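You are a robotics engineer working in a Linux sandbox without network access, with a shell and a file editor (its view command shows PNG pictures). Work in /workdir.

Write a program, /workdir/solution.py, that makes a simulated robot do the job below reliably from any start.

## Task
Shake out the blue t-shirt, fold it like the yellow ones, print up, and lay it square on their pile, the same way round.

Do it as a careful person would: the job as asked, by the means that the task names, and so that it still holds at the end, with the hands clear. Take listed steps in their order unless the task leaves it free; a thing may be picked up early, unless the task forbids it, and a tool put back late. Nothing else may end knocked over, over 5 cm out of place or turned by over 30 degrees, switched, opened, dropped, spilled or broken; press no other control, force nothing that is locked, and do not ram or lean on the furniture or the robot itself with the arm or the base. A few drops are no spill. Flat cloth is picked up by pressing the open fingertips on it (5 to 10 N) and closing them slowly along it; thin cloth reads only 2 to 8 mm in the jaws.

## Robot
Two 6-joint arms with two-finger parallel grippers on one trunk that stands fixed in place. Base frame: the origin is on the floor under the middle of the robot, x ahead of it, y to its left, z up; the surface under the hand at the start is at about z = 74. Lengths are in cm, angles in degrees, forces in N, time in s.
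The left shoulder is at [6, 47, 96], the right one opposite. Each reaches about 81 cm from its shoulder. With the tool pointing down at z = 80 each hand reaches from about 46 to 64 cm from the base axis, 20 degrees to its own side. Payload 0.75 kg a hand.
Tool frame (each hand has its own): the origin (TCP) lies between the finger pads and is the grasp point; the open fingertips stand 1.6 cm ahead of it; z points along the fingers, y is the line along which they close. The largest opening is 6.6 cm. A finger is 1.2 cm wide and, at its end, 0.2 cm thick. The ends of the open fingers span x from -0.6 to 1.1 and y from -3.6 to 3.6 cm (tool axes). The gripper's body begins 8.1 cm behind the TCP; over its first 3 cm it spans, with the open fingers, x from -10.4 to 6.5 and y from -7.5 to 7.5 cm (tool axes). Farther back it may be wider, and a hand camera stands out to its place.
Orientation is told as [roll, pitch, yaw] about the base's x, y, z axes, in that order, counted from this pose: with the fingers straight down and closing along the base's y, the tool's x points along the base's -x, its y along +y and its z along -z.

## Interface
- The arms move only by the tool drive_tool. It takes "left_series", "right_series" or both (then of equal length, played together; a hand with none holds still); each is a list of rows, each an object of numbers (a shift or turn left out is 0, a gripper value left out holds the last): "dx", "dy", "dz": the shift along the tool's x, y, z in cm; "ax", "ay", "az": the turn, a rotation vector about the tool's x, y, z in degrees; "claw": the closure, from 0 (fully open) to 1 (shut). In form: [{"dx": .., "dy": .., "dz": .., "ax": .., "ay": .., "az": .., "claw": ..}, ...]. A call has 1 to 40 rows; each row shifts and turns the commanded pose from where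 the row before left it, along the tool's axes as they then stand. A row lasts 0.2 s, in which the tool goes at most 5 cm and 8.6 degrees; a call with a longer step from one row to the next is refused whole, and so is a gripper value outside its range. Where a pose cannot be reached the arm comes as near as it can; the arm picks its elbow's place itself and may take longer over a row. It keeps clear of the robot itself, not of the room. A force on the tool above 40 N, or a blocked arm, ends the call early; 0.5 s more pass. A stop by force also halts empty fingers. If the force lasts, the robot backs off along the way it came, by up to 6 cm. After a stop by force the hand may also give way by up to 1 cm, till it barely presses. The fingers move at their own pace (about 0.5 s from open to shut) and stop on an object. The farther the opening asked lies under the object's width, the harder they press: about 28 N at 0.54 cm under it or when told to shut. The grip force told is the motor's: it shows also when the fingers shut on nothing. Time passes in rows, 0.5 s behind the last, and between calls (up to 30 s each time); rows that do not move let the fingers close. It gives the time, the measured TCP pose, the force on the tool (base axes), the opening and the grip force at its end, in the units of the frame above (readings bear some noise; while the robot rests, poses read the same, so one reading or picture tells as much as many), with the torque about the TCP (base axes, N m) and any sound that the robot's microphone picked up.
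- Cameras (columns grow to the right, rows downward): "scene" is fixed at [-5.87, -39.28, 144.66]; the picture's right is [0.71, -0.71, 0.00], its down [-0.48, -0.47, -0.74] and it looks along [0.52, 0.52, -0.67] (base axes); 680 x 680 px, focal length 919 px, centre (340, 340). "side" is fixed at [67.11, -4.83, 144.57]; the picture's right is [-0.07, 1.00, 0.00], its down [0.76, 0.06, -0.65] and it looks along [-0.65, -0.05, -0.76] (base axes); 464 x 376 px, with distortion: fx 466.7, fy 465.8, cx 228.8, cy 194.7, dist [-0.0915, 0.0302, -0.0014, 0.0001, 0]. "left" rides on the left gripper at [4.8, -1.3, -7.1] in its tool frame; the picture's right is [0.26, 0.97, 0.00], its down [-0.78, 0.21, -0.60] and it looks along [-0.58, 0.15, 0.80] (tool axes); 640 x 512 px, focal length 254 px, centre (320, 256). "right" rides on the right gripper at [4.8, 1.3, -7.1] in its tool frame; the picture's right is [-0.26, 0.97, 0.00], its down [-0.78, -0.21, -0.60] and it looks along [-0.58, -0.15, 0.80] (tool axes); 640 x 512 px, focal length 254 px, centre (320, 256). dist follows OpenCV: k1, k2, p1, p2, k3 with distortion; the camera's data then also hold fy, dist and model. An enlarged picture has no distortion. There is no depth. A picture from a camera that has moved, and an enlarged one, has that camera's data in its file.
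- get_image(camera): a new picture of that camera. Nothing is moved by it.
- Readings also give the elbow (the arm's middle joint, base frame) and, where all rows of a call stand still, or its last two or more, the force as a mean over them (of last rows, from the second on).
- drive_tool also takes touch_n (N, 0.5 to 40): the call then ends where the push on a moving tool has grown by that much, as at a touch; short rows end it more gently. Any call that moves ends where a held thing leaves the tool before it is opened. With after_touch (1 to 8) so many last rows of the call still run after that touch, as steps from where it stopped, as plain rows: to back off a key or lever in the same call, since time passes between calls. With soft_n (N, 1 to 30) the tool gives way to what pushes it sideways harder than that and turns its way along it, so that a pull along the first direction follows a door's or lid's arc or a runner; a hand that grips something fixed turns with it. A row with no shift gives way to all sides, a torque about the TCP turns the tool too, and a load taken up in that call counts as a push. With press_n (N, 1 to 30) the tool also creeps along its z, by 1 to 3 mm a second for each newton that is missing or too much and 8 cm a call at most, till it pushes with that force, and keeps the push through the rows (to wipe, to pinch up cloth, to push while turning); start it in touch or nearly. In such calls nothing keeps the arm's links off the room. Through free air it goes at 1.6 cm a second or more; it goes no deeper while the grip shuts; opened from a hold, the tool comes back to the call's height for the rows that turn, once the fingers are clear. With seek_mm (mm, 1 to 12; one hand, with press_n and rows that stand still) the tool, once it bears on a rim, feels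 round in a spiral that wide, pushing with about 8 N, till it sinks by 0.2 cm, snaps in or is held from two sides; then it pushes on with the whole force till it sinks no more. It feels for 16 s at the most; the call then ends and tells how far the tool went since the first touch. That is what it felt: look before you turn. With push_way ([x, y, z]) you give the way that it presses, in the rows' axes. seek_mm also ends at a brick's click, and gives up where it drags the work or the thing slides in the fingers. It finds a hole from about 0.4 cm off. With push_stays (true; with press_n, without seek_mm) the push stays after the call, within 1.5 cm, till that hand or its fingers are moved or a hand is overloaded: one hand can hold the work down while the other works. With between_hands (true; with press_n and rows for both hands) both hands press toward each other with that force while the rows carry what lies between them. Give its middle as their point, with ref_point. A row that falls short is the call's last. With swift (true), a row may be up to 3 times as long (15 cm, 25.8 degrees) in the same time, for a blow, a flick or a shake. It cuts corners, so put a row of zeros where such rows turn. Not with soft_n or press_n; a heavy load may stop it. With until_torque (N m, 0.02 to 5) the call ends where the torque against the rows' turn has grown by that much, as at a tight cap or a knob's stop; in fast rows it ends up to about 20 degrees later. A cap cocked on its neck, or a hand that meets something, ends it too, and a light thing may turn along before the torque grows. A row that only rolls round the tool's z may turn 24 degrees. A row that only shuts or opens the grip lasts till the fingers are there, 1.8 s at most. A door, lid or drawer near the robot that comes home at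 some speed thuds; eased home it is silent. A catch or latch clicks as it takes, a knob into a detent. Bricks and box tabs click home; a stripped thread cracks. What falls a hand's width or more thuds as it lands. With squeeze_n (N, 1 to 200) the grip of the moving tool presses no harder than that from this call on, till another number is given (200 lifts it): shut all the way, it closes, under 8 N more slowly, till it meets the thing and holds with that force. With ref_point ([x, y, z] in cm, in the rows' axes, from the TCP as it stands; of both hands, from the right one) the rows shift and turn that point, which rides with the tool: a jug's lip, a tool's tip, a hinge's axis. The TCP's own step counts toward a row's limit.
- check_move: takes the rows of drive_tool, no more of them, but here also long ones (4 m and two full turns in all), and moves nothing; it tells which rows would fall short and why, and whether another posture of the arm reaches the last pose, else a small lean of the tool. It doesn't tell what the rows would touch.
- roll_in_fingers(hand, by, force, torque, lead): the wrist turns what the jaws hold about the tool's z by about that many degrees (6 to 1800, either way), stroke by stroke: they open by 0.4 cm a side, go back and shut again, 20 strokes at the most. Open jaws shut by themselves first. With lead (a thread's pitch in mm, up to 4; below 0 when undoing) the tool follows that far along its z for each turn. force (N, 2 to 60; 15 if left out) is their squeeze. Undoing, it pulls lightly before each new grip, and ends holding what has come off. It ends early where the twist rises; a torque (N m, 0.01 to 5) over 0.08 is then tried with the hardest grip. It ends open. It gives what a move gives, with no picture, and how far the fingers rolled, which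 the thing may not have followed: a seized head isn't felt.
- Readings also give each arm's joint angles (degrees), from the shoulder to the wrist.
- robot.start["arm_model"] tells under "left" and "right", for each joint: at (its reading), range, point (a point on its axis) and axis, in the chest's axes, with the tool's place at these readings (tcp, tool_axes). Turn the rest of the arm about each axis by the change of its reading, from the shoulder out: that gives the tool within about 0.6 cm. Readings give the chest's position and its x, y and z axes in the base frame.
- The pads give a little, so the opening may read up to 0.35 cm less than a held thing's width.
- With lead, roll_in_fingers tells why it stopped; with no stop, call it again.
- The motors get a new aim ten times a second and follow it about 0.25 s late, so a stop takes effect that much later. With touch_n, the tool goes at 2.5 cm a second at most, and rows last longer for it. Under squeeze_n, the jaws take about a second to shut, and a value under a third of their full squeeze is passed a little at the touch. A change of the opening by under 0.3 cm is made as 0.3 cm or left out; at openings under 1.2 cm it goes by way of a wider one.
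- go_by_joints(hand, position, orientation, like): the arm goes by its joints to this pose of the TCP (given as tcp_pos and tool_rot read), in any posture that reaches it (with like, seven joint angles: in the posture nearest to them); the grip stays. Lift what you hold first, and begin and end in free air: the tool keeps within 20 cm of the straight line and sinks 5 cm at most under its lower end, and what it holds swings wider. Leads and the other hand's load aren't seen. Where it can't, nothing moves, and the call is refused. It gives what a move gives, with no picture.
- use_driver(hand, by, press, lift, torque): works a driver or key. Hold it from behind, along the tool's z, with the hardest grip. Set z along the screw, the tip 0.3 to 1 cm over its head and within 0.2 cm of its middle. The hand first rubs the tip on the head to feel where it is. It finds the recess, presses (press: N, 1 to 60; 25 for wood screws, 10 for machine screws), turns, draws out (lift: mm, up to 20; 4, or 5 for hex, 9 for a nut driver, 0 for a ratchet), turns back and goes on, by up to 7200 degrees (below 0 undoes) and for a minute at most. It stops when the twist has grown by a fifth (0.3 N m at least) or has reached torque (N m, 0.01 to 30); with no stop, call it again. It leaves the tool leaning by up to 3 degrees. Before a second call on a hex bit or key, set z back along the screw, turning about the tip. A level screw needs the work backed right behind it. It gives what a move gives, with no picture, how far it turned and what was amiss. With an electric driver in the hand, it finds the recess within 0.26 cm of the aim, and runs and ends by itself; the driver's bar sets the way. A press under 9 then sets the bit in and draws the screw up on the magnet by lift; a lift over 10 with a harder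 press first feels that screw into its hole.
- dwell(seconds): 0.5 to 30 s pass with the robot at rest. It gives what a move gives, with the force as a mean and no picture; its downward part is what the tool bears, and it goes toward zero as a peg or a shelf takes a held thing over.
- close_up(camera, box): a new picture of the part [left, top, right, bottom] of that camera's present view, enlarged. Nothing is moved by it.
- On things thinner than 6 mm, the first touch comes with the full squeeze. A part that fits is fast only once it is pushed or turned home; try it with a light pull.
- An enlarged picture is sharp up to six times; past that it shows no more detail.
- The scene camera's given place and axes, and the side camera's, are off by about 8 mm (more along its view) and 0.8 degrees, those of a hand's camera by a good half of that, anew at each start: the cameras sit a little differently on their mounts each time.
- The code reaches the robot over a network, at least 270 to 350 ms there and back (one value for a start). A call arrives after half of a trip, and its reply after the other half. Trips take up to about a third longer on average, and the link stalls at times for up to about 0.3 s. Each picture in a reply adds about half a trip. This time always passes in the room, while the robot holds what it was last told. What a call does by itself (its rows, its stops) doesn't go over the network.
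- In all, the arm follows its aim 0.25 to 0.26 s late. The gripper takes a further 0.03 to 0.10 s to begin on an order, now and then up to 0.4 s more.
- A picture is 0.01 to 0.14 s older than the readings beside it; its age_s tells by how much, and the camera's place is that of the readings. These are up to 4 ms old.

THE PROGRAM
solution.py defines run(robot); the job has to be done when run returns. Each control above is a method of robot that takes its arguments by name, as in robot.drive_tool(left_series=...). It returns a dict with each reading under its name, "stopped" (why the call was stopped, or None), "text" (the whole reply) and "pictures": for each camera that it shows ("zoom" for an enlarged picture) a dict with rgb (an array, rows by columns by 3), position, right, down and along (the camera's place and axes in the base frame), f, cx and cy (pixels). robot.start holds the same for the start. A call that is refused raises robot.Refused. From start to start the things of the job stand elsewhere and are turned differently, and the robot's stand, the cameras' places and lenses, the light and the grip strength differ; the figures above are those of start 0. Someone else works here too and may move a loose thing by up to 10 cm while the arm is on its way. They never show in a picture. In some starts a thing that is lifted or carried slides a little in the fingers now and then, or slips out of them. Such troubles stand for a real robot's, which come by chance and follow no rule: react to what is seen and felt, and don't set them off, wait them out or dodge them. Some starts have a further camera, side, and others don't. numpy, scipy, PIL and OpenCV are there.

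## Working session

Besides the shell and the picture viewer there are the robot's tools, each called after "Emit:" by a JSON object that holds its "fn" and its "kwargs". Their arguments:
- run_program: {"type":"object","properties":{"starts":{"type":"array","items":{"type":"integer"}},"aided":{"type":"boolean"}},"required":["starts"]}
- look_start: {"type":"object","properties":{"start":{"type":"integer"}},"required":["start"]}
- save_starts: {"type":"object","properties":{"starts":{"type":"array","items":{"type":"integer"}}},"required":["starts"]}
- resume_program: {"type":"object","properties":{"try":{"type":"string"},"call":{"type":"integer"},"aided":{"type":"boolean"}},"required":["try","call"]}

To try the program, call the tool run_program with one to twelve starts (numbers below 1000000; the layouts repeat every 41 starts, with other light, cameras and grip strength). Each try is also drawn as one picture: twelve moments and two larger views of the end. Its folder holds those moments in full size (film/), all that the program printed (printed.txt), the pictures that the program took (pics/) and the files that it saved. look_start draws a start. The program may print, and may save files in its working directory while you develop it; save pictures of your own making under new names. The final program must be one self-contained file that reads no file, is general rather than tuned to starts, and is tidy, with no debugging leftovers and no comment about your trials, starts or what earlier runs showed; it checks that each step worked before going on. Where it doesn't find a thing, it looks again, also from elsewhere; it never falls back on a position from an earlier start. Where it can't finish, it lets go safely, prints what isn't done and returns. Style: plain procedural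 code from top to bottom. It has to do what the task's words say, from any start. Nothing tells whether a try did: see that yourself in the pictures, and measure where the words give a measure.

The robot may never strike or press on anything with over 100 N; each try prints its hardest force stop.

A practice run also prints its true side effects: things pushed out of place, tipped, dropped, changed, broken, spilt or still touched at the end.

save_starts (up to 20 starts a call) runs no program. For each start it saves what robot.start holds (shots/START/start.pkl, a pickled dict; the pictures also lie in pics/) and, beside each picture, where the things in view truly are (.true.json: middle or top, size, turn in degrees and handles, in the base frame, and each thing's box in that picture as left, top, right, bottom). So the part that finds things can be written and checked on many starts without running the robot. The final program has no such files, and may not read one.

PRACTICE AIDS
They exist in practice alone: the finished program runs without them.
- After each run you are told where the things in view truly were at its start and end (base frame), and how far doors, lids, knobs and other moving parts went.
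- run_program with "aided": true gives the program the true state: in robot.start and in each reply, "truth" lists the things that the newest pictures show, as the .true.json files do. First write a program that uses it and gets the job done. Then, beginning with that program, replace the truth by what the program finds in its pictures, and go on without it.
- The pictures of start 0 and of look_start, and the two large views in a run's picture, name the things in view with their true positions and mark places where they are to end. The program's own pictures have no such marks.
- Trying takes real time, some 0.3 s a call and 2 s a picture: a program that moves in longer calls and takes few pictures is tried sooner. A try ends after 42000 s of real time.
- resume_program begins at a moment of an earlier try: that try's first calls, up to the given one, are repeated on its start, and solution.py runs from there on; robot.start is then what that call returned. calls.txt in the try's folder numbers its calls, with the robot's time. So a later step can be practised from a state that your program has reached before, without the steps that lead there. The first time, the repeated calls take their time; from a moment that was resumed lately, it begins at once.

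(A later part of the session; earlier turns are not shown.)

```bash
cd /workdir; cat src/i_fold.py src/j_pile.py src/k_main.py; cat dev/build.sh dev/t49.py dev/t48.py
```

```text
# ---------------------------------------------------------------- folding

def fold_side(shirt):
    """Fold one side under: lift the line of the crease till the side hangs from it, and lay it back. The first
    crease is set farther in, since laying the second one draws some of it out again."""
    lie = lie_of(shirt)
    if not (lie and lie.spread):
        return False
    hand, first = lie.spread[0], len(lie.spread) == 2
    out, half = SIDE[hand] * lie.across, S.pile.width / 2 - (2.0 if first else 1.15)
    near, far = ends_of(shirt, lie.hem + half * out, lie.up)
    grips = plan_grips({hand: [(far - inset * lie.up + max(0.4 * inset - 2.0, 0) * out, out)
                               for inset in (2.3, 3.0, 4.0, 4.5, 5.0, 5.5, 6.0, 6.5, 7.0, 7.5)],
                        OTHER[hand]: [(near + inset * lie.up, out) for inset in (1.5, 2.2, 3.0, 4.0)]}, 20, 4.0)
    if not grips:
        return False
    pinch(shirt, grips)
    taut = 0.4 * unit(grips["left"].spot - grips["right"].spot)
    lift, rest = 15.0, 1.8
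    inward = next(by for by in np.arange(lift - rest, -9, -0.5)
                  if norm(grips[hand].spot - by * out - S.shoulder[hand][:2]) < 78.3)
    end = lift - rest - inward + (0.6 if first else -0.5)

    def leg(by, height, **more):
        return holding_at({h: above(g.spot + SIDE[h] * taut + by * out, height) for h, g in grips.items()}, **more)

    trace("fold", inward, end)
    move(leg(-0.15 * inward, 3.0, step=2.5), leg(-0.6 * inward, 0.6 * lift, step=3.0), leg(-inward, lift, step=3.0),
         leg(-inward, lift, rows=2), leg(end - 5.5, rest + 3, step=2.5))
    trim(HANDS)
    move(leg(end, rest, step=1.5), leg(end, rest))
    let_go(out)
    return True


# ---------------------------------------------------------------- onto the pile

TAUT = 0.85


def fold_place(pile, hand, sideways):
    """Where a hand is to put down its end of the cross fold."""
    return pile.middle + (2.4 + 0.05 * SIDE[hand] - pile.length / 2) * pile.up + sideways * left_of(pile.up)


def run_up(pile):
    """The way from the cross fold's place toward the collars, and how far the right hand reaches along it."""
    end, way = fold_place(pile, "right", -5.3), turned(pile.up, 1.0)
    return way, next((by for by in np.arange(pile.length + 1.0, 12, -0.5)
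                      if norm(end + by * way - S.shoulder["right"][:2]) < 78.6), 12.0)


def draw_pile_near(shirt):
    """Slide the pile up beside the strip, since the right hand does not reach its far end otherwise.
    No push comes from the strip's side."""
    def is_near():
        return miss(S.pile, goal) < 0.8 or run_up(S.pile)[1] > S.pile.length - 0.2 and S.pile.middle[1] < 25

    see_pile()
    edge = shirt.points[shirt.points[:, 0] < 54, 1].max()
    goal = pile_at((29.0 + S.pile.length / 2, edge + 3.0 + S.pile.width / 2), heading(-6))
    slide_pile(goal, is_near, sides=(-90, 180))
    trace("reach", run_up(S.pile), left_bound(), edge)


def lay_on_pile(shirt):
    """Lift the strip by the line of its cross fold, so that its halves hang back to back, and lay it on the
    pile from the collar's end back. The jaws open wide, to catch the sides that are folded under."""
    lie = lie_of(shirt)
    if not lie or lie.spread:
        return False
    draw_pile_near(shirt)
    pile, (way, start) = S.pile, run_up(S.pile)
    edges = dict(zip(HANDS, ends_of(shirt, lie.hem + (lie.length - pile.length - 0.5) * lie.up, -lie.across)))
    centre, swing = (edges["left"] + edges["right"]) / 2, wrap(bearing(pile.up) - bearing(lie.up))
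    plans = (plan_grips({hand: [(centre + SIDE[hand] * half * lie.across, lie.up)] for hand in HANDS}, 10, 6.2,
                        swing, {hand: corners_of(pile)[(hand == "left")::2] for hand in HANDS})
             for half in (4.6, 4.9, 5.3, 5.8))
    grips = next(filter(None, plans), None)
    if not grips or start < pile.length - 6.0:
        return False
    pinch(shirt, grips)
    hanging, sag = pile.length - 1.0, {"left": 0.0, "right": 1.3}
    sideways = {hand: (grip.spot - centre) @ lie.across + TAUT * SIDE[hand] for hand, grip in grips.items()}
    ends = {hand: fold_place(pile, hand, sideways[hand]) for hand in HANDS}

    def lifted(height, **more):
        return holding_at({hand: above(centre + sideways[hand] * lie.across, height + 1.5 * sag[hand]) for hand in HANDS},
                          **more)

    def over(by, height, trail=0.0, **more):
        return holding_at({hand: above(ends[hand] + by * way, pile.height + height + sag[hand]) for hand in HANDS},
                          swing, trail * pile.up, **more)

    trace("lay", hanging, start, swing, [(over(0, 1.8, 15)[h][0] + TIP * over(0, 1.8, 15)[h][1][:, 2]).round(1) for h in HANDS])
    move(lifted(4, step=2.0), lifted(hanging + pile.height + 3.5, tuck=HANDS, step=3.0),
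         over(start - 4, hanging + 3.5, tuck=["left"], step=3.0), over(start, hanging + 2.5, tuck=["left"], step=2.0, rows=3))
    move(over(start - 2, hanging - 1, tuck=["left"], step=2.5), over(0.5 * hanging, 0.55 * hanging, 8, tuck=HANDS, step=2.5),
         over(3, 4.5, 15, step=2.5))
    trim(HANDS)
    move(over(0, 1.8, 15, step=1.5), over(0, 1.8, 15))
    let_go(-pile.up)
    S.load = LOAD
    return True


def creasing(view, places, height):
    """How unevenly the blue cloth is shaded at these places."""
    blue = grown(classes_at(view, height) == BLUE, -0.4)
    shade = blue * np.log(from_above(view, view.rgb, height).sum(2) + 30.0)
    fine, coarse = (ndimage.gaussian_filter(shade, blur * SCALE) / (ndimage.gaussian_filter(1.0 * blue, blur * SCALE) + 1e-6)
                    for blur in (0.25, 1.2))
    return np.std((fine - coarse)[places & grown(blue, -0.2)])


def flaws_on_pile():
    """What keeps the blue shirt from lying neatly on the pile."""
    views, pile = look_at_pile(), S.pile
    shirt = find_shirt(views, pile.height + 1.0)
    if not shirt or area(shirt.ink) < 50 or share_on_pile(shirt) < 0.7:
        return ["it does not lie print up on the pile"]
    axes, size = np.array([pile.up, left_of(pile.up)]).T, np.array([pile.length, pile.width]) + 0.5
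    rim, top = (shirt.points - pile.middle) @ axes, box_of(shirt.mask, pile.up)
    bounds, ink = np.array([rim.min(0), rim.max(0)]), (GRID[shirt.ink].mean(0) - top.middle) @ axes
    at_fold = rim[rim[:, 0] < bounds[0, 0] + 5.0, 1]
    plain = grown(shirt.mask, -1.4) & (np.linalg.norm(GRID - top.middle - top.length / 2 * top.up, axis=2) > 8.0)
    flare = max(at_fold.min() - bounds[0, 1], bounds[1, 1] - at_fold.max())
    creases = min(creasing(view, plain, pile.height + 1.0) for view in views)
    trace("seen", area(shirt.mask), area(shirt.ink), shirt=shirt, views=views)
    trace("top", bounds.ravel(), wrap(bearing(top.up) - bearing(pile.up)), top.length, top.width, area(shirt.mask) / top.length / top.width, ink, flare, 100 * creases)
    film("top")
    checks = {"its size differs": np.abs([top.length, top.width] - size).max() < 2.2,
              "its edges are off the pile's": np.abs(np.abs(bounds) - size / 2).max() < 2.2,
              "it is not square": (top.up @ pile.up > heading(8)[0] and flare < 2.5
                                   and area(shirt.mask) > 0.87 * top.length * top.width),
              "its print is off": ink[0] < -3.5 and abs(ink[1]) < 1.8,
              "it is creased": creases < 0.04}
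    return [flaw for flaw, passed in checks.items() if not passed]


# ---------------------------------------------------------------- the job

MOST_IN_A_ROW = {lay_on_pile: 3, fold_side: 4, spread_by_hem: 4, spread_by_corners: 7, drag_into_lane: 4}
MOST_STEPS, MOST_LAYINGS = 40, 3


def clear_hands():
    """Lay down what a mishap has left in the hands, let go, and bring the hands to known poses in free air."""
    held, S.holding = [hand for hand in S.holding if width(hand) > HELD], {}
    if len(held) == 1 and S.goal[held[0]][0][2] > TABLE + 20:
        trail_into_lane(held[0])
    elif held:
        places = {hand: S.goal[hand][0] for hand in held}
        move({hand: pose(above(place, min(place[2] - TABLE, floor_at(place[:2]) + 6))) for hand, place in places.items()})
    let_go()
    low = [hand for hand in HANDS if S.goal[hand][0][2] < TABLE + 19]
    if low:
        move({hand: pose(above(S.goal[hand][0], 23)) for hand in low})
    for hand in HANDS:
        if S.adrift[hand]:
            anchor(hand)


def take_step(taken):
    """Look at the shirt and take the furthest step that its state allows, unless that one keeps failing."""
    shirt = see_shirt()
    for step, most in MOST_IN_A_ROW.items():
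        if taken[-most:] != [step] * most:
            taken.append(step)
            trace("STEP", step.__name__)
            if step(shirt):
                return step
            taken.pop()
    raise GiveUp("the blue shirt cannot be gripped where it lies")


def do_job():
    taken, layings = [], 0
    for _ in range(MOST_STEPS):
        try:
            clear_hands()
            if not S.pile:
                survey()
            if take_step(taken) is lay_on_pile:
                flaws, layings = flaws_on_pile(), layings + 1
                if not flaws:
                    return
                if layings == MOST_LAYINGS:
                    raise GiveUp("the blue shirt is folded, but " + " and ".join(flaws))
                print("Folding the shirt anew:", " and ".join(flaws))
        except (Mishap, S.robot.Refused) as trouble:
            trace("MISHAP", trouble)
            print("Looking again:", trouble)
    raise GiveUp("the blue shirt is not folded and on the pile")


def tidy_up():
    """Let go of everything and put the pile back. Returns whether it is back in its place."""
    for _ in range(3):
        try:
            clear_hands()
            return put_pile_back()
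        except (Mishap, S.robot.Refused) as trouble:
            trace("MISHAP", trouble)
            print("Looking again:", trouble)
    return False


def run(robot):
    wake(robot)
    try:
        do_job()
        print("The blue shirt lies folded on the pile.")
    except GiveUp as reason:
        print("Not done:", reason)
    if not tidy_up():
        print("Not done: the pile is not back in its place")
#!/bin/bash
# usage: build.sh experiment.py
cd /workdir; cat src/[a-y]_*.py dev/tracer.py "$@" > solution.py; python3 -m py_compile solution.py && wc -l solution.py
# put-back under the measured push errors
import sys,glob,json,pickle,os,numpy as np
g={}
for f in sorted(glob.glob(f'/workdir/{sys.argv[1]}/[a-y]_*.py')): exec(open(f).read(),g)
globals().update(g); g['trace']=lambda *a,**k:None
read_arms(pickle.load(open('/workdir/shots/0/start.pkl','rb'))); rng=np.random.default_rng(0)
homes=[]
for s in range(40):
    th=[t for f in glob.glob(f'/workdir/shots/{s}/pics/*true.json') for t in json.load(open(f))['things'] if 'yellow' in t['name'] and t['foot_top_z'][1]>77]
    if th: homes.append((np.array(th[0]['centre'][:2])+[.5,0],th[0]['yaw']+90))
new='PUSH_HOLD' in g; out=[]
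for c,a in homes:
  row=[]
  for rep in range(int(sys.argv[2])):
    S.offset={h:np.r_[rng.normal(size=6)*OFFSET_SPREAD[:6],np.zeros(6)] for h in HANDS}; S.nudge={h:np.zeros(3) for h in HANDS}; S.load=3.0
    P=lambda m,a:SimpleNamespace(middle=np.array(m,float),up=heading(a),length=22.2,width=18.8,height=4.0)
    S.pile=P([40.3+rng.normal()*.6,21.7+rng.normal()*1.2],-3+2*rng.normal()); S.home=P(c+rng.normal(size=2)*float(sys.argv[3]),a); seq=''
    for n in range(int(os.environ.get('N',5))):
        if miss(S.pile,S.home)<float(os.environ.get('TOL',2.7)): break
        p=choose_push(S.home,(90,-90,180,0))
        if not p: seq+='x'; break
        d=p.pile.middle-S.pile.middle; t=wrap(bearing(p.pile.up)-bearing(S.pile.up)); side=round(wrap(bearing(d)-bearing(S.pile.up)-t/2)/90)%4
        w=turned(S.pile.up,90*side+t/2); al,lat=d@w,d@left_of(w)/(0.58 if new else 1); k={0:.3,1:.6,2:.4,3:.35 if lat>0 else .7}[side]
        S.pile=P(S.pile.middle+(al+.35+.45*rng.normal())*w+(k*lat+.4*rng.normal())*left_of(w),bearing(S.pile.up)+t-.5*lat+2.3*rng.normal()); seq+='FLBR'[side]
    row.append('%s %.1f'%(seq,miss(S.pile,S.home))); out.append((len(seq),miss(S.pile,S.home),norm(S.pile.middle-S.home.middle)))
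  if os.environ.get('V'): print(c,a,row)
out=np.array(out); print('pushes %.2f max %d  miss mean %.2f  >2.7: %.3f  dist>4.2: %.3f max %.1f'%(out[:,0].mean(),out[:,0].max(),out[:,1].mean(),(out[:,1]>2.7).mean(),(out[:,2]>4.2).mean(),out[:,2].max()))
# planned against actual pushes
import glob,re,numpy as np,os,pickle
np.set_printoptions(precision=2,suppress=True,linewidth=200)
num=lambda s:[float(x) for x in re.findall(r'-?\d+\.?\d*',s)]
R=[]
for d in sorted(glob.glob('/workdir/runs/01[4-9]_*')+glob.glob('/workdir/runs/02*')):
    L=[l for l in open(d+'/trace.txt') if re.match('pile|push|top |lay ',l)]; load=0; seq=''
    for i,l in enumerate(L):
        if l.startswith('top '): load=1
        if l.startswith('pile'): cur=num(l)[:3]
        if l.startswith('push') and i+1<len(L) and L[i+1].startswith('pile'):
            p=num(l); a=num(L[i+1])[:3]; side=round(((np.degrees(np.arctan2(p[4]-cur[1],p[3]-cur[0]))-(cur[2]+p[5])/2))/90)%4*90
            ang=np.radians(side+(cur[2]+p[5])/2); w=np.array([np.cos(ang),np.sin(ang)]); n=np.array([-w[1],w[0]])
            sp=np.array(p[3:5])-cur[:2]; sa=np.array(a[:2])-cur[:2]
            R.append([load,side,sp@w,sp@n,p[5]-cur[2],sa@w,sa@n,a[2]-cur[2],np.degrees(np.arcsin(np.hypot(p[6],p[7])))])
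            if load: seq+=' %d:(%.1f %.1f %.0f)'%(side,a[0]-p[0],a[1]-p[1],a[2]-p[2]); home=p[:3]
    if seq and os.environ.get('V'): print(os.path.basename(d),home,seq)
R=np.array(R); np.save('/tmp/push.npy',R)
for load in (0,1):
  for side in (0,90,180,270):
    A=R[(R[:,0]==load)&(R[:,1]==side)]
    if len(A)<4: print(load,side,len(A),A[:,2:]); continue
    X=np.c_[A[:,2:5],np.ones(len(A))]; B=np.linalg.lstsq(X,A[:,5:8],rcond=None)[0]
    print('load',load,'side',side,'n',len(A),'plan mean',A[:,2:5].mean(0),'err mean',(A[:,5:8]-A[:,2:5]).mean(0),'sd',(A[:,5:8]-A[:,2:5]).std(0),'res',(X@B-A[:,5:8]).std(0)); print('   ',*B.T)
```

```bash
cd /workdir/dev; time N=8 V=1 python3 t49.py src 4 0.5; cat t50.py; python3 t48.py
```

```text
[45.8 36.2] 14.0 ['LRF 0.5', 'LR 2.5', 'LRRL 2.4', 'LRRL 1.2']
[46.7 25.4] -9.0 ['LRF 0.2', 'LF 0.6', 'LF 0.9', 'LRF 0.4']
[41.4 21.7] 10.0 [' 1.8', 'LR 1.0', ' 1.7', ' 2.6']
[45.7 22.2] 21.0 ['LR 1.0', 'LR 0.5', 'LR 0.7', 'LR 0.4']
[42.  29.5] -25.0 ['L 0.3', 'L 0.4', 'L 1.8', 'L 0.9']
[46.6 32.7] -9.0 ['L 1.5', 'L 1.5', 'LRL 1.4', 'L 1.2']
[45.9 25.1] 1.0 ['LR 2.4', 'LF 1.0', 'LF 1.4', 'LRF 1.0']
[46.7 35.4] -9.0 ['L 1.1', 'LRFL 0.7', 'L 1.0', 'L 1.7']
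[41.6 32. ] 2.0 ['L 0.8', 'L 0.8', 'L 1.0', 'L 0.3']
[46.5 33.5] -14.0 ['L 2.3', 'L 1.1', 'L 1.8', 'L 1.5']
[41.2 26.5] -10.0 ['L 0.7', 'L 0.2', 'L 0.2', 'L 1.0']
[45.9 30.3] 6.0 ['LRLF 0.4', 'LF 0.5', 'LF 0.8', 'LF 0.3']
[46.5 22.5] -10.0 ['LR 1.6', 'F 0.7', 'LR 2.2', 'LRLRF 0.8']
[46.1 32. ] 4.0 ['LF 1.1', 'LF 0.8', 'LF 0.4', 'L 2.4']
[46.4 33.5] 24.0 ['LRF 0.7', 'LRF 0.7', 'LRF 1.1', 'LRF 0.6']
[46.  21.5] -6.0 ['LRF 0.4', 'LRF 1.3', 'LR 2.0', 'LR 2.4']
[41.4 22.2] 16.0 ['LR 0.5', 'LR 0.7', 'LR 0.9', 'LR 1.1']
[46.2 29.7] 15.0 ['LRL 2.7', 'LLR 1.4', 'LLRLF 0.7', 'LRF 0.7']
[46.4 31.1] 12.0 ['LF 1.6', 'LRF 1.1', 'LRLF 0.7', 'LRF 0.5']
[46.5 35.1] 20.0 ['LRF 0.9', 'LRF 0.7', 'LRF 0.9', 'LRF 1.3']
[41.3 30.6] 11.0 ['L 1.2', 'L 0.7', 'L 0.7', 'L 1.0']
[45.9 32.9] -2.0 ['L 2.0', 'LRL 2.0', 'L 1.2', 'L 1.6']
[45.9 38. ] 1.0 ['L 1.0', 'L 1.8', 'L 1.0', 'L 0.9']
[41.6 32.7] -3.0 ['L 0.9', 'L 0.4', 'L 1.0', 'L 0.7']
[46.3 18.7] 6.0 ['RLR 1.7', 'RLR 1.5', 'RF 0.4', 'LR 1.0']
[41.4 17. ] 3.0 ['R 1.1', 'R 2.2', 'R 1.5', 'R 0.6']
[40.9 28.8] 2.0 ['L 0.5', 'L 0.6', 'L 1.2', 'L 0.7']
[41.5 33.1] -14.0 ['L 0.4', 'L 0.5', 'L 1.1', 'L 0.4']
[46.2 37.4] 9.0 ['LRF 0.4', 'L 2.5', 'L 2.6', 'L 2.3']
[41.4 31.6] -6.0 ['L 1.0', 'L 0.5', 'L 0.5', 'L 0.7']
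[46.2 30.6] 15.0 ['LRF 0.5', 'LF 0.8', 'L 2.6', 'LRF 1.1']
[40.7 30.8] 10.0 ['L 0.4', 'L 0.5', 'L 0.9', 'L 1.6']
[47.1 35.3] -26.0 ['L 0.2', 'L 0.6', 'L 0.8', 'L 1.1']
[45.9 36.3] 26.0 ['LRF 0.9', 'LRF 1.1', 'LRF 0.5', 'LRF 0.8']
[40.9 27. ] -4.0 ['L 0.7', 'L 0.5', 'L 0.9', 'L 0.7']
[46.3 24.7] 35.0 ['LR 0.8', 'LRF 1.5', 'LRF 0.8', 'LLR 0.8']
[41.5 34.1] -3.0 ['L 0.4', 'L 1.2', 'L 0.8', 'L 0.4']
[45.9 28.5] 3.0 ['LRF 1.0', 'LF 0.5', 'LLR 2.4', 'LRF 0.9']
[45.8 25.7] 14.0 ['LLR 2.0', 'LRF 1.0', 'LRF 1.0', 'LLR 2.3']
pushes 1.84 max 5  miss mean 1.06  >2.7: 0.000  dist>4.2: 0.000 max 2.6
from lib import *
setup(0); S.nudge={h:np.zeros(3) for h in HANDS}; S.load=3.0
P=lambda m,a:SimpleNamespace(middle=np.array(m,float),up=heading(a),length=22.2,width=18.8,height=4.0)
for side,d in((0,5),(90,10),(-90,6),(180,3)):
    print('side',side)
    for x in range(50,38,-2):
        row=''
        for a in(-15,-3,12,27):
            for y in range(36,16,-3):
                S.pile=P((x,y),a); p=plan_push(S.pile,P(S.pile.middle+d*heading(a+side),a),side); row+='#' if p else '.'
            row+='  '
        print(x,row)
# why
S.pile=P((40.3,21.7),-3)
for lean in (32,26,20,14,8,0):
  for flip in(0,180):
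    f=tilted(tool_axes([0,0,-3+flip]),heading(-3),lean); o=[]
    for back,h in((3.6,10),(3.4,.8),(.2,.8),(-5,.8)):
        p=above(S.pile.middle-(11.1+back)*heading(-3),h)-TIP*f[:,2]; o.append((reaches('left',p,f),body_clear(p,f)))
        if h==.8 and back>3: q=inverse('left',p,f); B=p+BODY@f.T
    print(lean,flip,o,q.round(), B[B[:,0]<19].round(1).tolist())
load 0 side 0 n 4 plan mean [ 3.59 -0.1   6.86] err mean [ 0.51  0.08 -2.56] sd [0.2  0.67 2.82] res [0. 0. 0.]
    [ 0.21 -0.08  0.02  3.2 ] [-0.69  0.4   0.02  2.36] [  5.31  -0.1    0.31 -16.92]
load 0 side 90 n 52 plan mean [ 7.07  0.01 -3.95] err mean [0.71 0.04 1.48] sd [0.43 0.71 2.64] res [0.43 0.52 2.01]
    [ 1.   -0.01  0.    0.69] [ 0.04  0.81  0.04 -0.1 ] [ 0.36  0.49  1.22 -0.21]
load 0 side 180 n 29 plan mean [ 3.06  0.46 -2.98] err mean [0.61 0.07 2.41] sd [0.59 0.36 2.39] res [0.51 0.17 1.3 ]
    [0.84 0.21 0.02 1.07] [ 0.2   0.41 -0.   -0.27] [ 1.09 -2.87  0.88  0.05]
load 0 side 270 n 95 plan mean [10.94 -2.46 -5.98] err mean [-0.03  0.52 -0.19] sd [0.49 1.1  1.92] res [0.42 0.65 1.5 ]
    [ 0.94  0.02 -0.02  0.58] [-0.05  0.55  0.01 -0.02] [-0.26 -0.48  0.96  1.28]
load 1 side 0 n 16 plan mean [ 3.34  0.42 -2.01] err mean [ 0.48 -0.29  1.11] sd [0.48 1.   3.23] res [0.45 0.25 2.03]
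    [ 1.04 -0.18  0.    0.42] [ 0.08  0.12 -0.01 -0.22] [ 0.11 -0.67  0.54  0.08]
load 1 side 90 n 88 plan mean [ 8.59 -2.01  4.1 ] err mean [0.33 0.72 1.75] sd [0.51 0.73 2.52] res [0.45 0.51 2.38]
    [ 0.92 -0.06  0.01  0.82] [ 0.    0.69  0.02 -0.02] [ 0.07 -0.47  1.01  0.12]
1 180 1 [[ 3.77  0.3  12.66  4.69 -0.48  6.84 13.94]]
load 1 side 270 n 45 plan mean [6.26 0.97 1.18] err mean [ 0.24 -0.64  0.14] sd [0.63 0.98 3.2 ] res [0.49 0.41 3.03]
    [0.97 0.26 0.01 0.19] [ 0.02  0.37  0.01 -0.17] [-0.39 -0.25  1.02  2.79]
real	0m6.120s
user	0m6.054s
sys	0m0.090s
```

View /workdir/v/b.jpg

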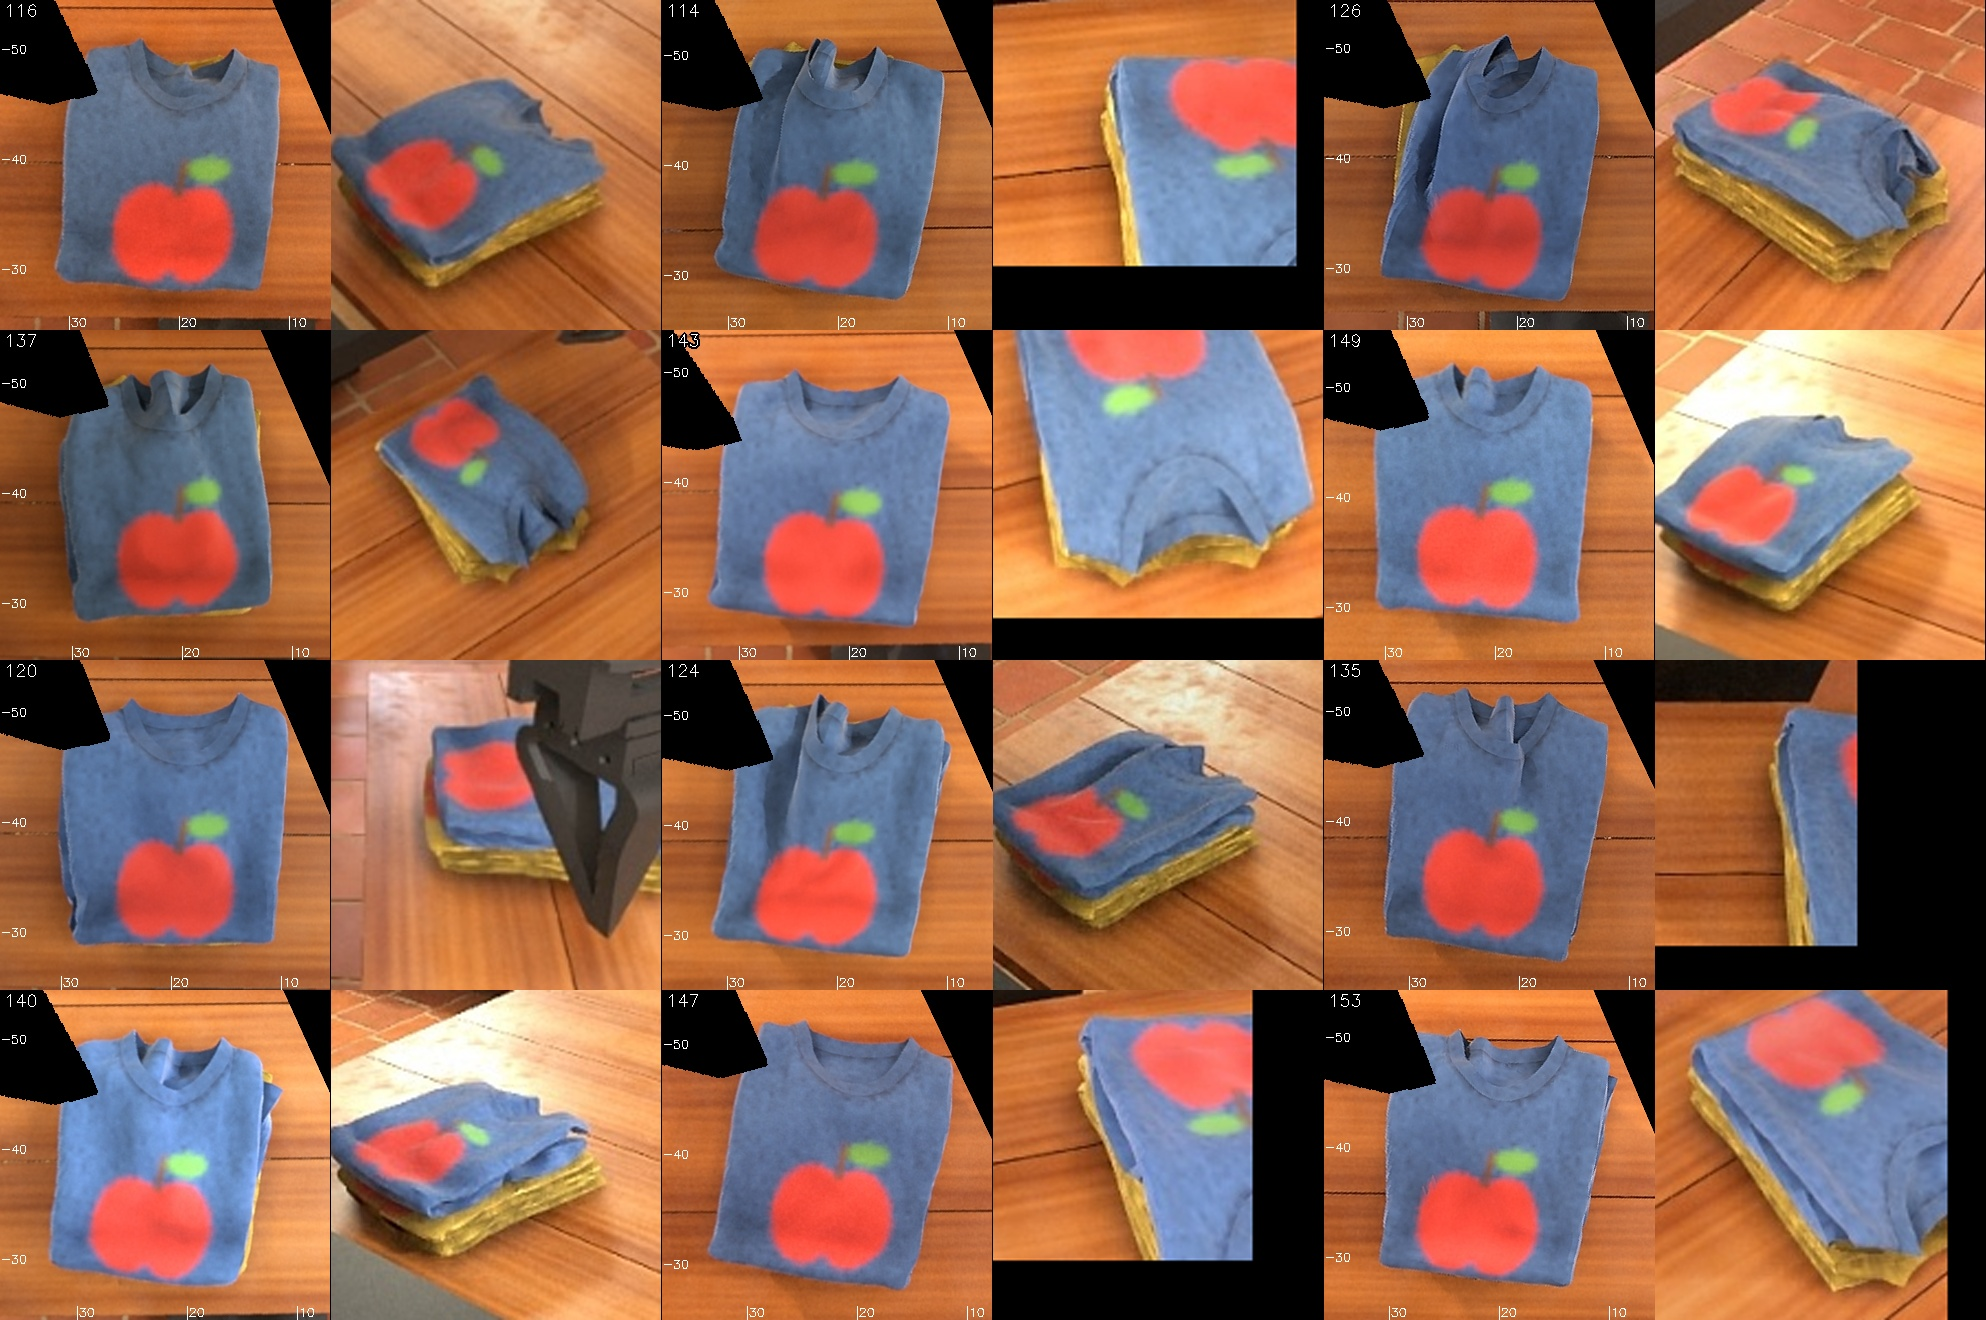

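```bash
cd /workdir; cat dev/t51.py dev/e16.py dev/e17.py; diff old/src_018/j_pile.py src/j_pile.py; for b in 014 015 016 017 018 019 020; do for d in runs/${b}_*; do echo -n "$(basename $d) "; grep "^top " $d/trace.txt | sed 's/top //' | tr -s ' ' | tr '\n' '|' | cut -c1-260; echo; done; done
```

```text
import glob,re,sys,numpy as np
num=lambda s:[float(x) for x in re.findall(r'-?\d+\.?\d*',s)]
for b in sys.argv[1:]:
  for d in sorted(glob.glob(f'/workdir/runs/{b}_*')):
    t=open(d+'/trace.txt').read()
    if '\ntop ' not in t or '\nlay ' not in t: continue
    i=t.index('\ntop '); j=t.rindex('\nlay ',0,i); pre,post=t[:j],t[j:i]; top=num(t[i:].split('\n')[1])
    H=lambda s:[num(l) for l in s.split('\n') if re.match(r'      [lr] goal',l)]
    h=H(pre)[-2:]+H(post)[:6]; o=''
    for k in range(0,8,2):
        l,r=h[k],h[k+1]; o+=' | e %+.1f dz %+.1f F %+3.0f w %.2f %.2f'%(l[4]-r[4],l[5]-r[5],r[8]-l[8],l[10],r[10]) if k<4 else ' | e %+.1f F %+3.0f'%(l[4]-r[4],r[8]-l[8])
    lie=[l for l in pre.split('\n') if l.startswith('lie')][-1]; hv=num(lie)[3:6]; pin=num([l for l in pre.split('\n') if l.startswith('pinch')][-1])
    print(d[14:].replace('start','').ljust(8),'hv %.1f %.1f L %.1f sp %.1f st %.1f'%(*hv,pin[1]-pin[5],num(post.split('\n')[1])[1]),o,'| W %.1f R %.1f L %.1f cr %.1f'%(top[6],top[1],top[3],top[-1]))


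V=SimpleNamespace()
_run=run; _flaws=flaws_on_pile
def run(robot):
    global MOST_STEPS, MOST_LAYINGS, flaws_on_pile
    k=STARTS.index(start_id()) if start_id() in STARTS else start_id()%12
    V.tuck=[(30.,0.),(42.,22.)][k%2]; TUCK.update(zip(HANDS,V.tuck))
    MOST_STEPS=9; MOST_LAYINGS=1
    def flaws_on_pile():
        f=_flaws(); trace('flaws',f); return f
    S.robot=robot; trace('variant',vars(V))
    try: _run(robot)
    except Exception as e:
        import traceback; trace('STOP',traceback.format_exc()); print('stop:',repr(e)[:80])
STARTS=[110,112,114,115, 116,117,118,119, 120,121,123,124]


import json
V=SimpleNamespace()
_run=run; _flaws=flaws_on_pile
def truth(tag):
    b=blue() or {}; y=[t for t in S.reading.get('truth') or [] if 'yellow' in t['name'] and t['foot_top_z'][1]>77]
    if y: V.y=y[0]
    trace('truth',json.dumps(dict(tag=tag,blue=b,pile=getattr(V,'y',None))))
def pat(sign):
    pile=S.pile; inward=-sign*left_of(pile.up)
    for lean in (0,-6,6,-12,12,20):
        for flip in (0,180):
            frame=tilted(tool_axes([0,0,bearing(inward)+flip]),inward,lean)
            poses=[(above(pile.middle+6*pile.up-(pile.width/2+back)*inward,h)-TIP*frame[:,2],frame) for back,h in ((5.5,20),(5.5,9),(5.2,V.h),(2.5,V.h),(V.back,V.h),(V.back,V.h),(4,V.h),(5,20))]
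            if all(reaches('left',*p) for p in poses[1:-1]) and abs(inverse('left',*poses[2])[5])<140:
                trace('pat',lean,flip); legs=[{'left':pose(*p,JAW)} for p in poses]
                move(legs[0]|aside('right'),legs[1]); trim(['left']); move(*[l|{'step':1.0} for l in legs[2:6]]); truth('in'); film('patin'); move(legs[6]|{'step':1.5},legs[7]); S.nudge['left']=np.zeros(3); return
def run(robot):
    global MOST_STEPS, MOST_LAYINGS, flaws_on_pile, TAUT
    k=STARTS.index(start_id()) if start_id() in STARTS else start_id()%12
    V.taut=TAUT=[.85,1.15][k%2]; V.h,V.back=[(2.0,0.6),(4.6,-0.6)][k//2%2]
    MOST_STEPS=9; MOST_LAYINGS=1
    def flaws_on_pile():
        f=_flaws(); trace('flaws',f); truth('laid'); pat(-1); f=_flaws(); trace('flaws',f); truth('patted'); return f
    S.robot=robot; trace('variant',vars(V))
    try: _run(robot); truth('end')
    except Exception as e:
        import traceback; trace('STOP',traceback.format_exc()); print('stop:',repr(e)[:80])
STARTS=[116,120,114,124, 126,135,137,140, 143,147,149,153]
4a5,7
> TAUT = 0.85
> 
> 
7c10
<     return pile.middle + (2.4 + 0.25 * SIDE[hand] - pile.length / 2) * pile.up + (sideways + 0.2) * left_of(pile.up)
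---
>     return pile.middle + (2.4 + 0.05 * SIDE[hand] - pile.length / 2) * pile.up + sideways * left_of(pile.up)
12c15
<     end, way = fold_place(pile, "right", -5.3), turned(pile.up, -2.0)
---
>     end, way = fold_place(pile, "right", -5.3), turned(pile.up, 1.0)
23,24c26
<     if not see_pile():
<         raise Mishap("the pile of yellow shirts is not to be seen")
---
>     see_pile()
26c28
<     goal = pile_at((29.0 + S.pile.length / 2, edge + 2.8 + S.pile.width / 2), heading(-4))
---
>     goal = pile_at((29.0 + S.pile.length / 2, edge + 3.0 + S.pile.width / 2), heading(-6))
49c51
<     sideways = {hand: (grip.spot - centre) @ lie.across + 0.85 * SIDE[hand] for hand, grip in grips.items()}
---
>     sideways = {hand: (grip.spot - centre) @ lie.across + TAUT * SIDE[hand] for hand, grip in grips.items()}
61,63c63,65
<     move(lifted(4, step=2.0), lifted(hanging + pile.height + 3.5, step=3.0), over(start - 4, hanging + 3.5, step=3.0),
<          over(start, hanging + 2.5, step=2.0, rows=3))
<     move(over(start - 2, hanging - 1, step=2.5), over(0.5 * hanging, 0.55 * hanging, 8, step=2.5),
---
>     move(lifted(4, step=2.0), lifted(hanging + pile.height + 3.5, tuck=HANDS, step=3.0),
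>          over(start - 4, hanging + 3.5, tuck=["left"], step=3.0), over(start, hanging + 2.5, tuck=["left"], step=2.0, rows=3))
>     move(over(start - 2, hanging - 1, tuck=["left"], step=2.5), over(0.5 * hanging, 0.55 * hanging, 8, tuck=HANDS, step=2.5),
014_start101 
014_start61 
014_start62 [-0.15 -0.23] 2.00 22.17 19.87 0.94 [-5.88 -0.75]|

014_start64 [-0.23 -0.28] 3.50 22.10 20.48 0.94 [-5.75 -0.8 ]|

014_start65 [-0.28 -0.45] 0.50 23.05 19.61 0.93 [-5.64 0.31]|

014_start67 [-0.32 -0.14] 2.00 22.20 19.95 0.93 [-5.81 0.35]|

014_start69 [-0.31 -0.61] 2.50 21.97 21.64 0.92 [-5.89 -0.68]|

014_start70 
014_start71 [-0.36 -0.55] 3.00 22.30 20.68 0.92 [-5.93 0.45]|

014_start72 
014_start85 [-0.04 -0.04] 0.50 22.96 19.81 0.94 [-5.44 0.11]|

014_start96 
015_start102 [-11.27 -10.05 12.65 10.81] 0.50 23.19 20.66 0.93 [-7. -0.47] 1.07 2.95|

015_start111 [-11.02 -10.99 11.32 9.84] -0.50 21.80 20.52 0.91 [-6.09 -0.14] 1.88 2.61|

015_start113 [-11.03 -9.45 11.37 10.16] 3.50 21.59 19.46 0.93 [-6.01 -0.91] 1.53 2.25|

015_start137 [-11.06 -9.34 11.43 9.54] 1.00 21.77 18.70 0.93 [-5.94 0.13] 1.62 4.78|[-10.56 -10.87 11.89 10.97] 3.50 21.69 21.31 0.87 [-5.94 0.01] 2.51 3.23|

015_start142 [-11.03 -10.24 11.53 9.58] -1.00 22.10 19.50 0.91 [-5.93 -0.52] 1.65 2.35|

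015_start73 [-11.96 -10.16 12.11 11.71] -1.50 23.39 21.55 0.91 [-6.19 0.4 ] 1.90 1.98|

015_start74 [-11. -10.62 11.95 9.39] -4.00 22.29 19.66 0.92 [-6.24 0.29] 1.65 3.04|

015_start75 [-10.99 -11.16 11.32 10.38] 1.50 21.61 21.28 0.89 [-5.98 -0.32] 2.05 2.04|

015_start76 [-11.33 -11.29 11.82 9.25] -3.00 22.77 20.11 0.92 [-5.67 -0.55] 1.85 2.42|

015_start78 [-11.57 -10.64 11.4 9.66] -3.00 22.42 19.91 0.95 [-5.39 0.48] 1.10 3.94|

015_start79 [-10.91 -8.99 11.83 10.29] 1.50 22.32 18.91 0.91 [-5.8 0.12] 1.66 2.26|

015_start80 [-11. -10.55 11.57 8.79] -1.50 22.08 19.02 0.94 [-6.29 -0.03] 1.24 1.90|

016_start82 [-10.69 -8.32 11.64 11.12] 3.00 22.03 19.24 0.92 [-5.29 -0.54] 2.15 2.71|

016_start83 [-11.2 -10.86 11.67 10.34] 0.00 22.18 20.68 0.92 [-5.93 0.03] 1.41 2.35|

016_start84 [-11.39 -11.76 11.97 9.6 ] -5.00 22.28 20.58 0.92 [-5.84 0.14] 2.48 2.67|

016_start86 [-11.19 -11.2 11.8 9.05] 1.50 22.52 19.87 0.93 [-6.11 -0.19] 1.43 3.28|

016_start87 [-11.13 -10.5 11.18 10.97] 4.50 21.70 21.09 0.90 [-6.11 -0.16] 1.91 1.99|

016_start88 [-10.9 -9.66 11.58 10.53] 1.00 21.76 19.86 0.92 [-6.18 0.24] 1.62 2.40|

016_start89 [-10.5 -10.1 11.38 9.94] -1.00 21.29 19.75 0.93 [-6. 0.01] 1.04 2.44|

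016_start90 [-11.07 -10.28 11.88 9.66] 1.00 22.38 19.69 0.93 [-6.29 0.8 ] 1.16 2.04|

016_start91 
016_start92 [-11.26 -9.75 11.85 10.39] 1.50 22.57 19.78 0.92 [-7.11 0.14] 1.12 2.63|

016_start93 [-11.18 -11.24 11.32 9.32] -2.50 21.88 20.20 0.92 [-5.91 -0.2 ] 1.93 2.16|

016_start94 [-11.06 -11.16 11.65 9.21] -5.00 22.26 19.56 0.93 [-5.81 -0.4 ] 2.04 2.48|

017_start100 [-11.13 -10.3 12.19 10.96] 2.50 22.90 20.94 0.92 [-5.45 -0.5 ] 1.90 2.42|

017_start103 [-10.94 -12.71 11.62 9.37] -4.00 22.11 21.38 0.91 [-6.26 0.74] 3.06 2.22|

017_start104 [-10.98 -10.97 11.32 10.43] 1.00 21.74 21.07 0.92 [-6.26 -0.71] 1.26 2.61|

017_start105 [-10.96 -10.28 12.08 11.19] 1.00 22.54 21.02 0.91 [-5.4 0.18] 2.29 2.67|

017_start106 [-10.92 -11.45 12.58 11.39] -4.00 22.95 21.99 0.91 [-4.91 -0.87] 2.10 4.96|

017_start107 [-10.76 -9.14 11.83 9.76] -2.00 21.83 18.82 0.92 [-6.28 -0.37] 1.24 2.09|

017_start108 [-10.79 -11.77 12.04 9.87] -2.50 22.50 21.15 0.92 [-5.91 0.44] 2.18 3.15|

017_start109 
017_start95 [-10.59 -9.97 12.2 11.29] 1.50 22.30 20.90 0.93 [-5.72 -0.48] 1.91 2.46|

017_start97 [-10.53 -9.93 12.35 10.66] 5.00 22.30 20.30 0.90 [-5.3 -0.51] 2.25 2.53|

017_start98 [-11. -10.7 11.67 9.76] 0.00 22.18 20.11 0.93 [-6.35 -0.01] 1.22 2.58|

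017_start99 [-12.34 -10.56 12.26 11.48] 1.50 23.98 21.48 0.93 [-5.05 0.66] 1.83 2.50|

018_start0 
018_start10 
018_start11 
018_start13 
018_start14 
018_start20 
018_start21 
018_start29 
018_start3 
018_start34 
018_start36 [-10.96 -10.02 11.67 10.04] -0.50 22.04 19.65 0.92 [-6.59 -0.21] 1.50 2.30|

018_start9 
019_start110 [-10.97 -10.9 11.31 9.37] -0.50 21.77 20.00 0.94 [-5.99 -0.2 ] 1.15 2.78|

019_start112 [-11.84 -11.25 11.72 9.98] -6.50 22.46 19.40 0.97 [-5.58 0.19] 1.41 2.97|

019_start114 [-11.77 -12.34 12. 10.49] -1.50 22.83 22.37 0.92 [-6.65 1.03] 2.57 2.35|

019_start115 [-11.6 -10.87 10.81 9.66] -2.00 21.83 20.16 0.94 [-5.86 -0.1 ] 1.37 2.23|

019_start116 [-11.19 -9.6 11.13 10. ] 3.00 21.27 19.61 0.91 [-5.98 -1.42] 0.40 4.11|

019_start117 [-11.3 -10.08 10.56 10.22] -1.00 21.37 20.00 0.93 [-5.97 0.05] 1.30 2.20|

019_start118 [-11.31 -11.23 11.99 9.61] -3.00 22.92 20.44 0.95 [-5.45 0.57] 1.75 1.94|

019_start119 [-12.04 -10.78 11.66 10.24] -6.00 22.56 19.69 0.95 [-6.41 0.57] 1.36 2.86|

019_start120 [-11.1 -10.11 11.54 9.26] -2.50 22.22 19.03 0.95 [-6.33 -0.2 ] 0.57 5.47|

019_start121 [-11.45 -10.87 10.87 9.75] -7.50 21.68 18.86 0.93 [-5.96 0.6 ] 1.46 2.95|

019_start123 [-10.76 -9.66 11.22 10.09] 1.50 21.32 19.58 0.94 [-6.03 -0.68] 1.06 1.92|

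019_start124 [-11.41 -11.84 11.58 9.98] -2.00 22.28 21.48 0.93 [-6.16 0.03] 1.88 2.27|

020_start114 [-11.55 -9.82 11.25 9.26] -2.00 22.21 18.82 0.95 [-6.44 0.52] 0.54 4.07|[-12.02 -8.44 10.86 10.44] 1.00 22.26 18.75 0.95 [-6.55 0.24] 0.31 3.73|

020_start116 [-11.29 -10.01 10.89 9.34] -2.00 21.45 19.23 0.95 [-5.76 -0.63] 0.47 2.24|[-11.34 -9.44 10.86 9.71] -1.50 21.52 19.07 0.95 [-5.85 -0.71] 0.28 2.26|

020_start120 [-11.09 -11.22 11.91 9.89] 1.00 22.11 21.03 0.93 [-6.13 -0.3 ] 0.82 2.91|[-11.09 -10.66 12. 9.91] 1.00 22.29 20.36 0.94 [-6.24 -0.49] 0.63 3.26|

020_start124 [-11.27 -10.28 11.2 9.26] -2.00 22.22 18.86 0.95 [-6.3 0.57] 1.19 7.07|[-12.08 -8.5 10.83 10.79] 1.00 22.27 18.84 0.94 [-6.37 0.32] 0.55 7.22|

020_start126 [-11.48 -9.35 11.58 8.61] -4.00 22.54 17.48 0.92 [-6.33 0.34] 0.40 11.56|[-11.54 -8.47 11.4 9.41] -3.00 22.41 17.46 0.93 [-6.41 0.27] 0.35 11.43|

020_start135 [-11.6 -9.95 12.12 9.32] -1.50 23.12 19.01 0.95 [-5.55 0.3 ] 0.91 2.54|[-11.67 -8.89 12.01 10.27] 0.50 23.21 18.84 0.95 [-5.63 0.09] 0.84 2.81|

020_start137 [-11.28 -9.49 11.37 9.67] 5.50 21.55 18.50 0.94 [-5.84 -1.3 ] 0.95 3.34|[-11.68 -8.47 11.37 10.9 ] 6.50 21.67 18.46 0.94 [-5.88 -1.37] 1.00 3.21|

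020_start140 [-11.75 -9.92 10.87 10.12] -2.00 22.21 19.43 0.93 [-6.31 0.26] 1.67 3.51|[-12.63 -7.67 10.61 12.21] 2.00 22.30 19.48 0.93 [-6.36 -0.27] 1.07 3.68|

020_start143 [-11.46 -10.42 11.18 10.07] -1.00 22.18 20.15 0.95 [-6.23 -0.18] 0.73 2.16|[-11.9 -9.1 11.17 11.02] 1.50 22.17 19.98 0.95 [-6.26 -0.45] 0.68 2.27|

020_start147 [-11.49 -10.81 11.66 9.61] -3.50 22.77 19.64 0.96 [-5.5 -0.51] 1.15 2.23|[-11.53 -9.59 11.6 10.37] -2.00 22.78 19.41 0.96 [-5.56 -0.67] 0.77 2.39|

020_start149 [-11.12 -9.19 11.74 10.98] 3.00 22.27 19.47 0.95 [-5.8 -0.36] 1.42 2.14|[-11.87 -7.98 11.63 12.73] 6.00 22.30 19.50 0.95 [-5.81 -0.54] 1.95 2.14|

020_start153 [-11.46 -10.61 11.33 9.93] 0.00 22.05 20.01 0.94 [-6.13 0.54] 1.19 2.34|[-12.28 -8.92 11.15 11.24] 3.50 22.10 20.01 0.94 [-6.2 0.15] 1.60 2.58|
```

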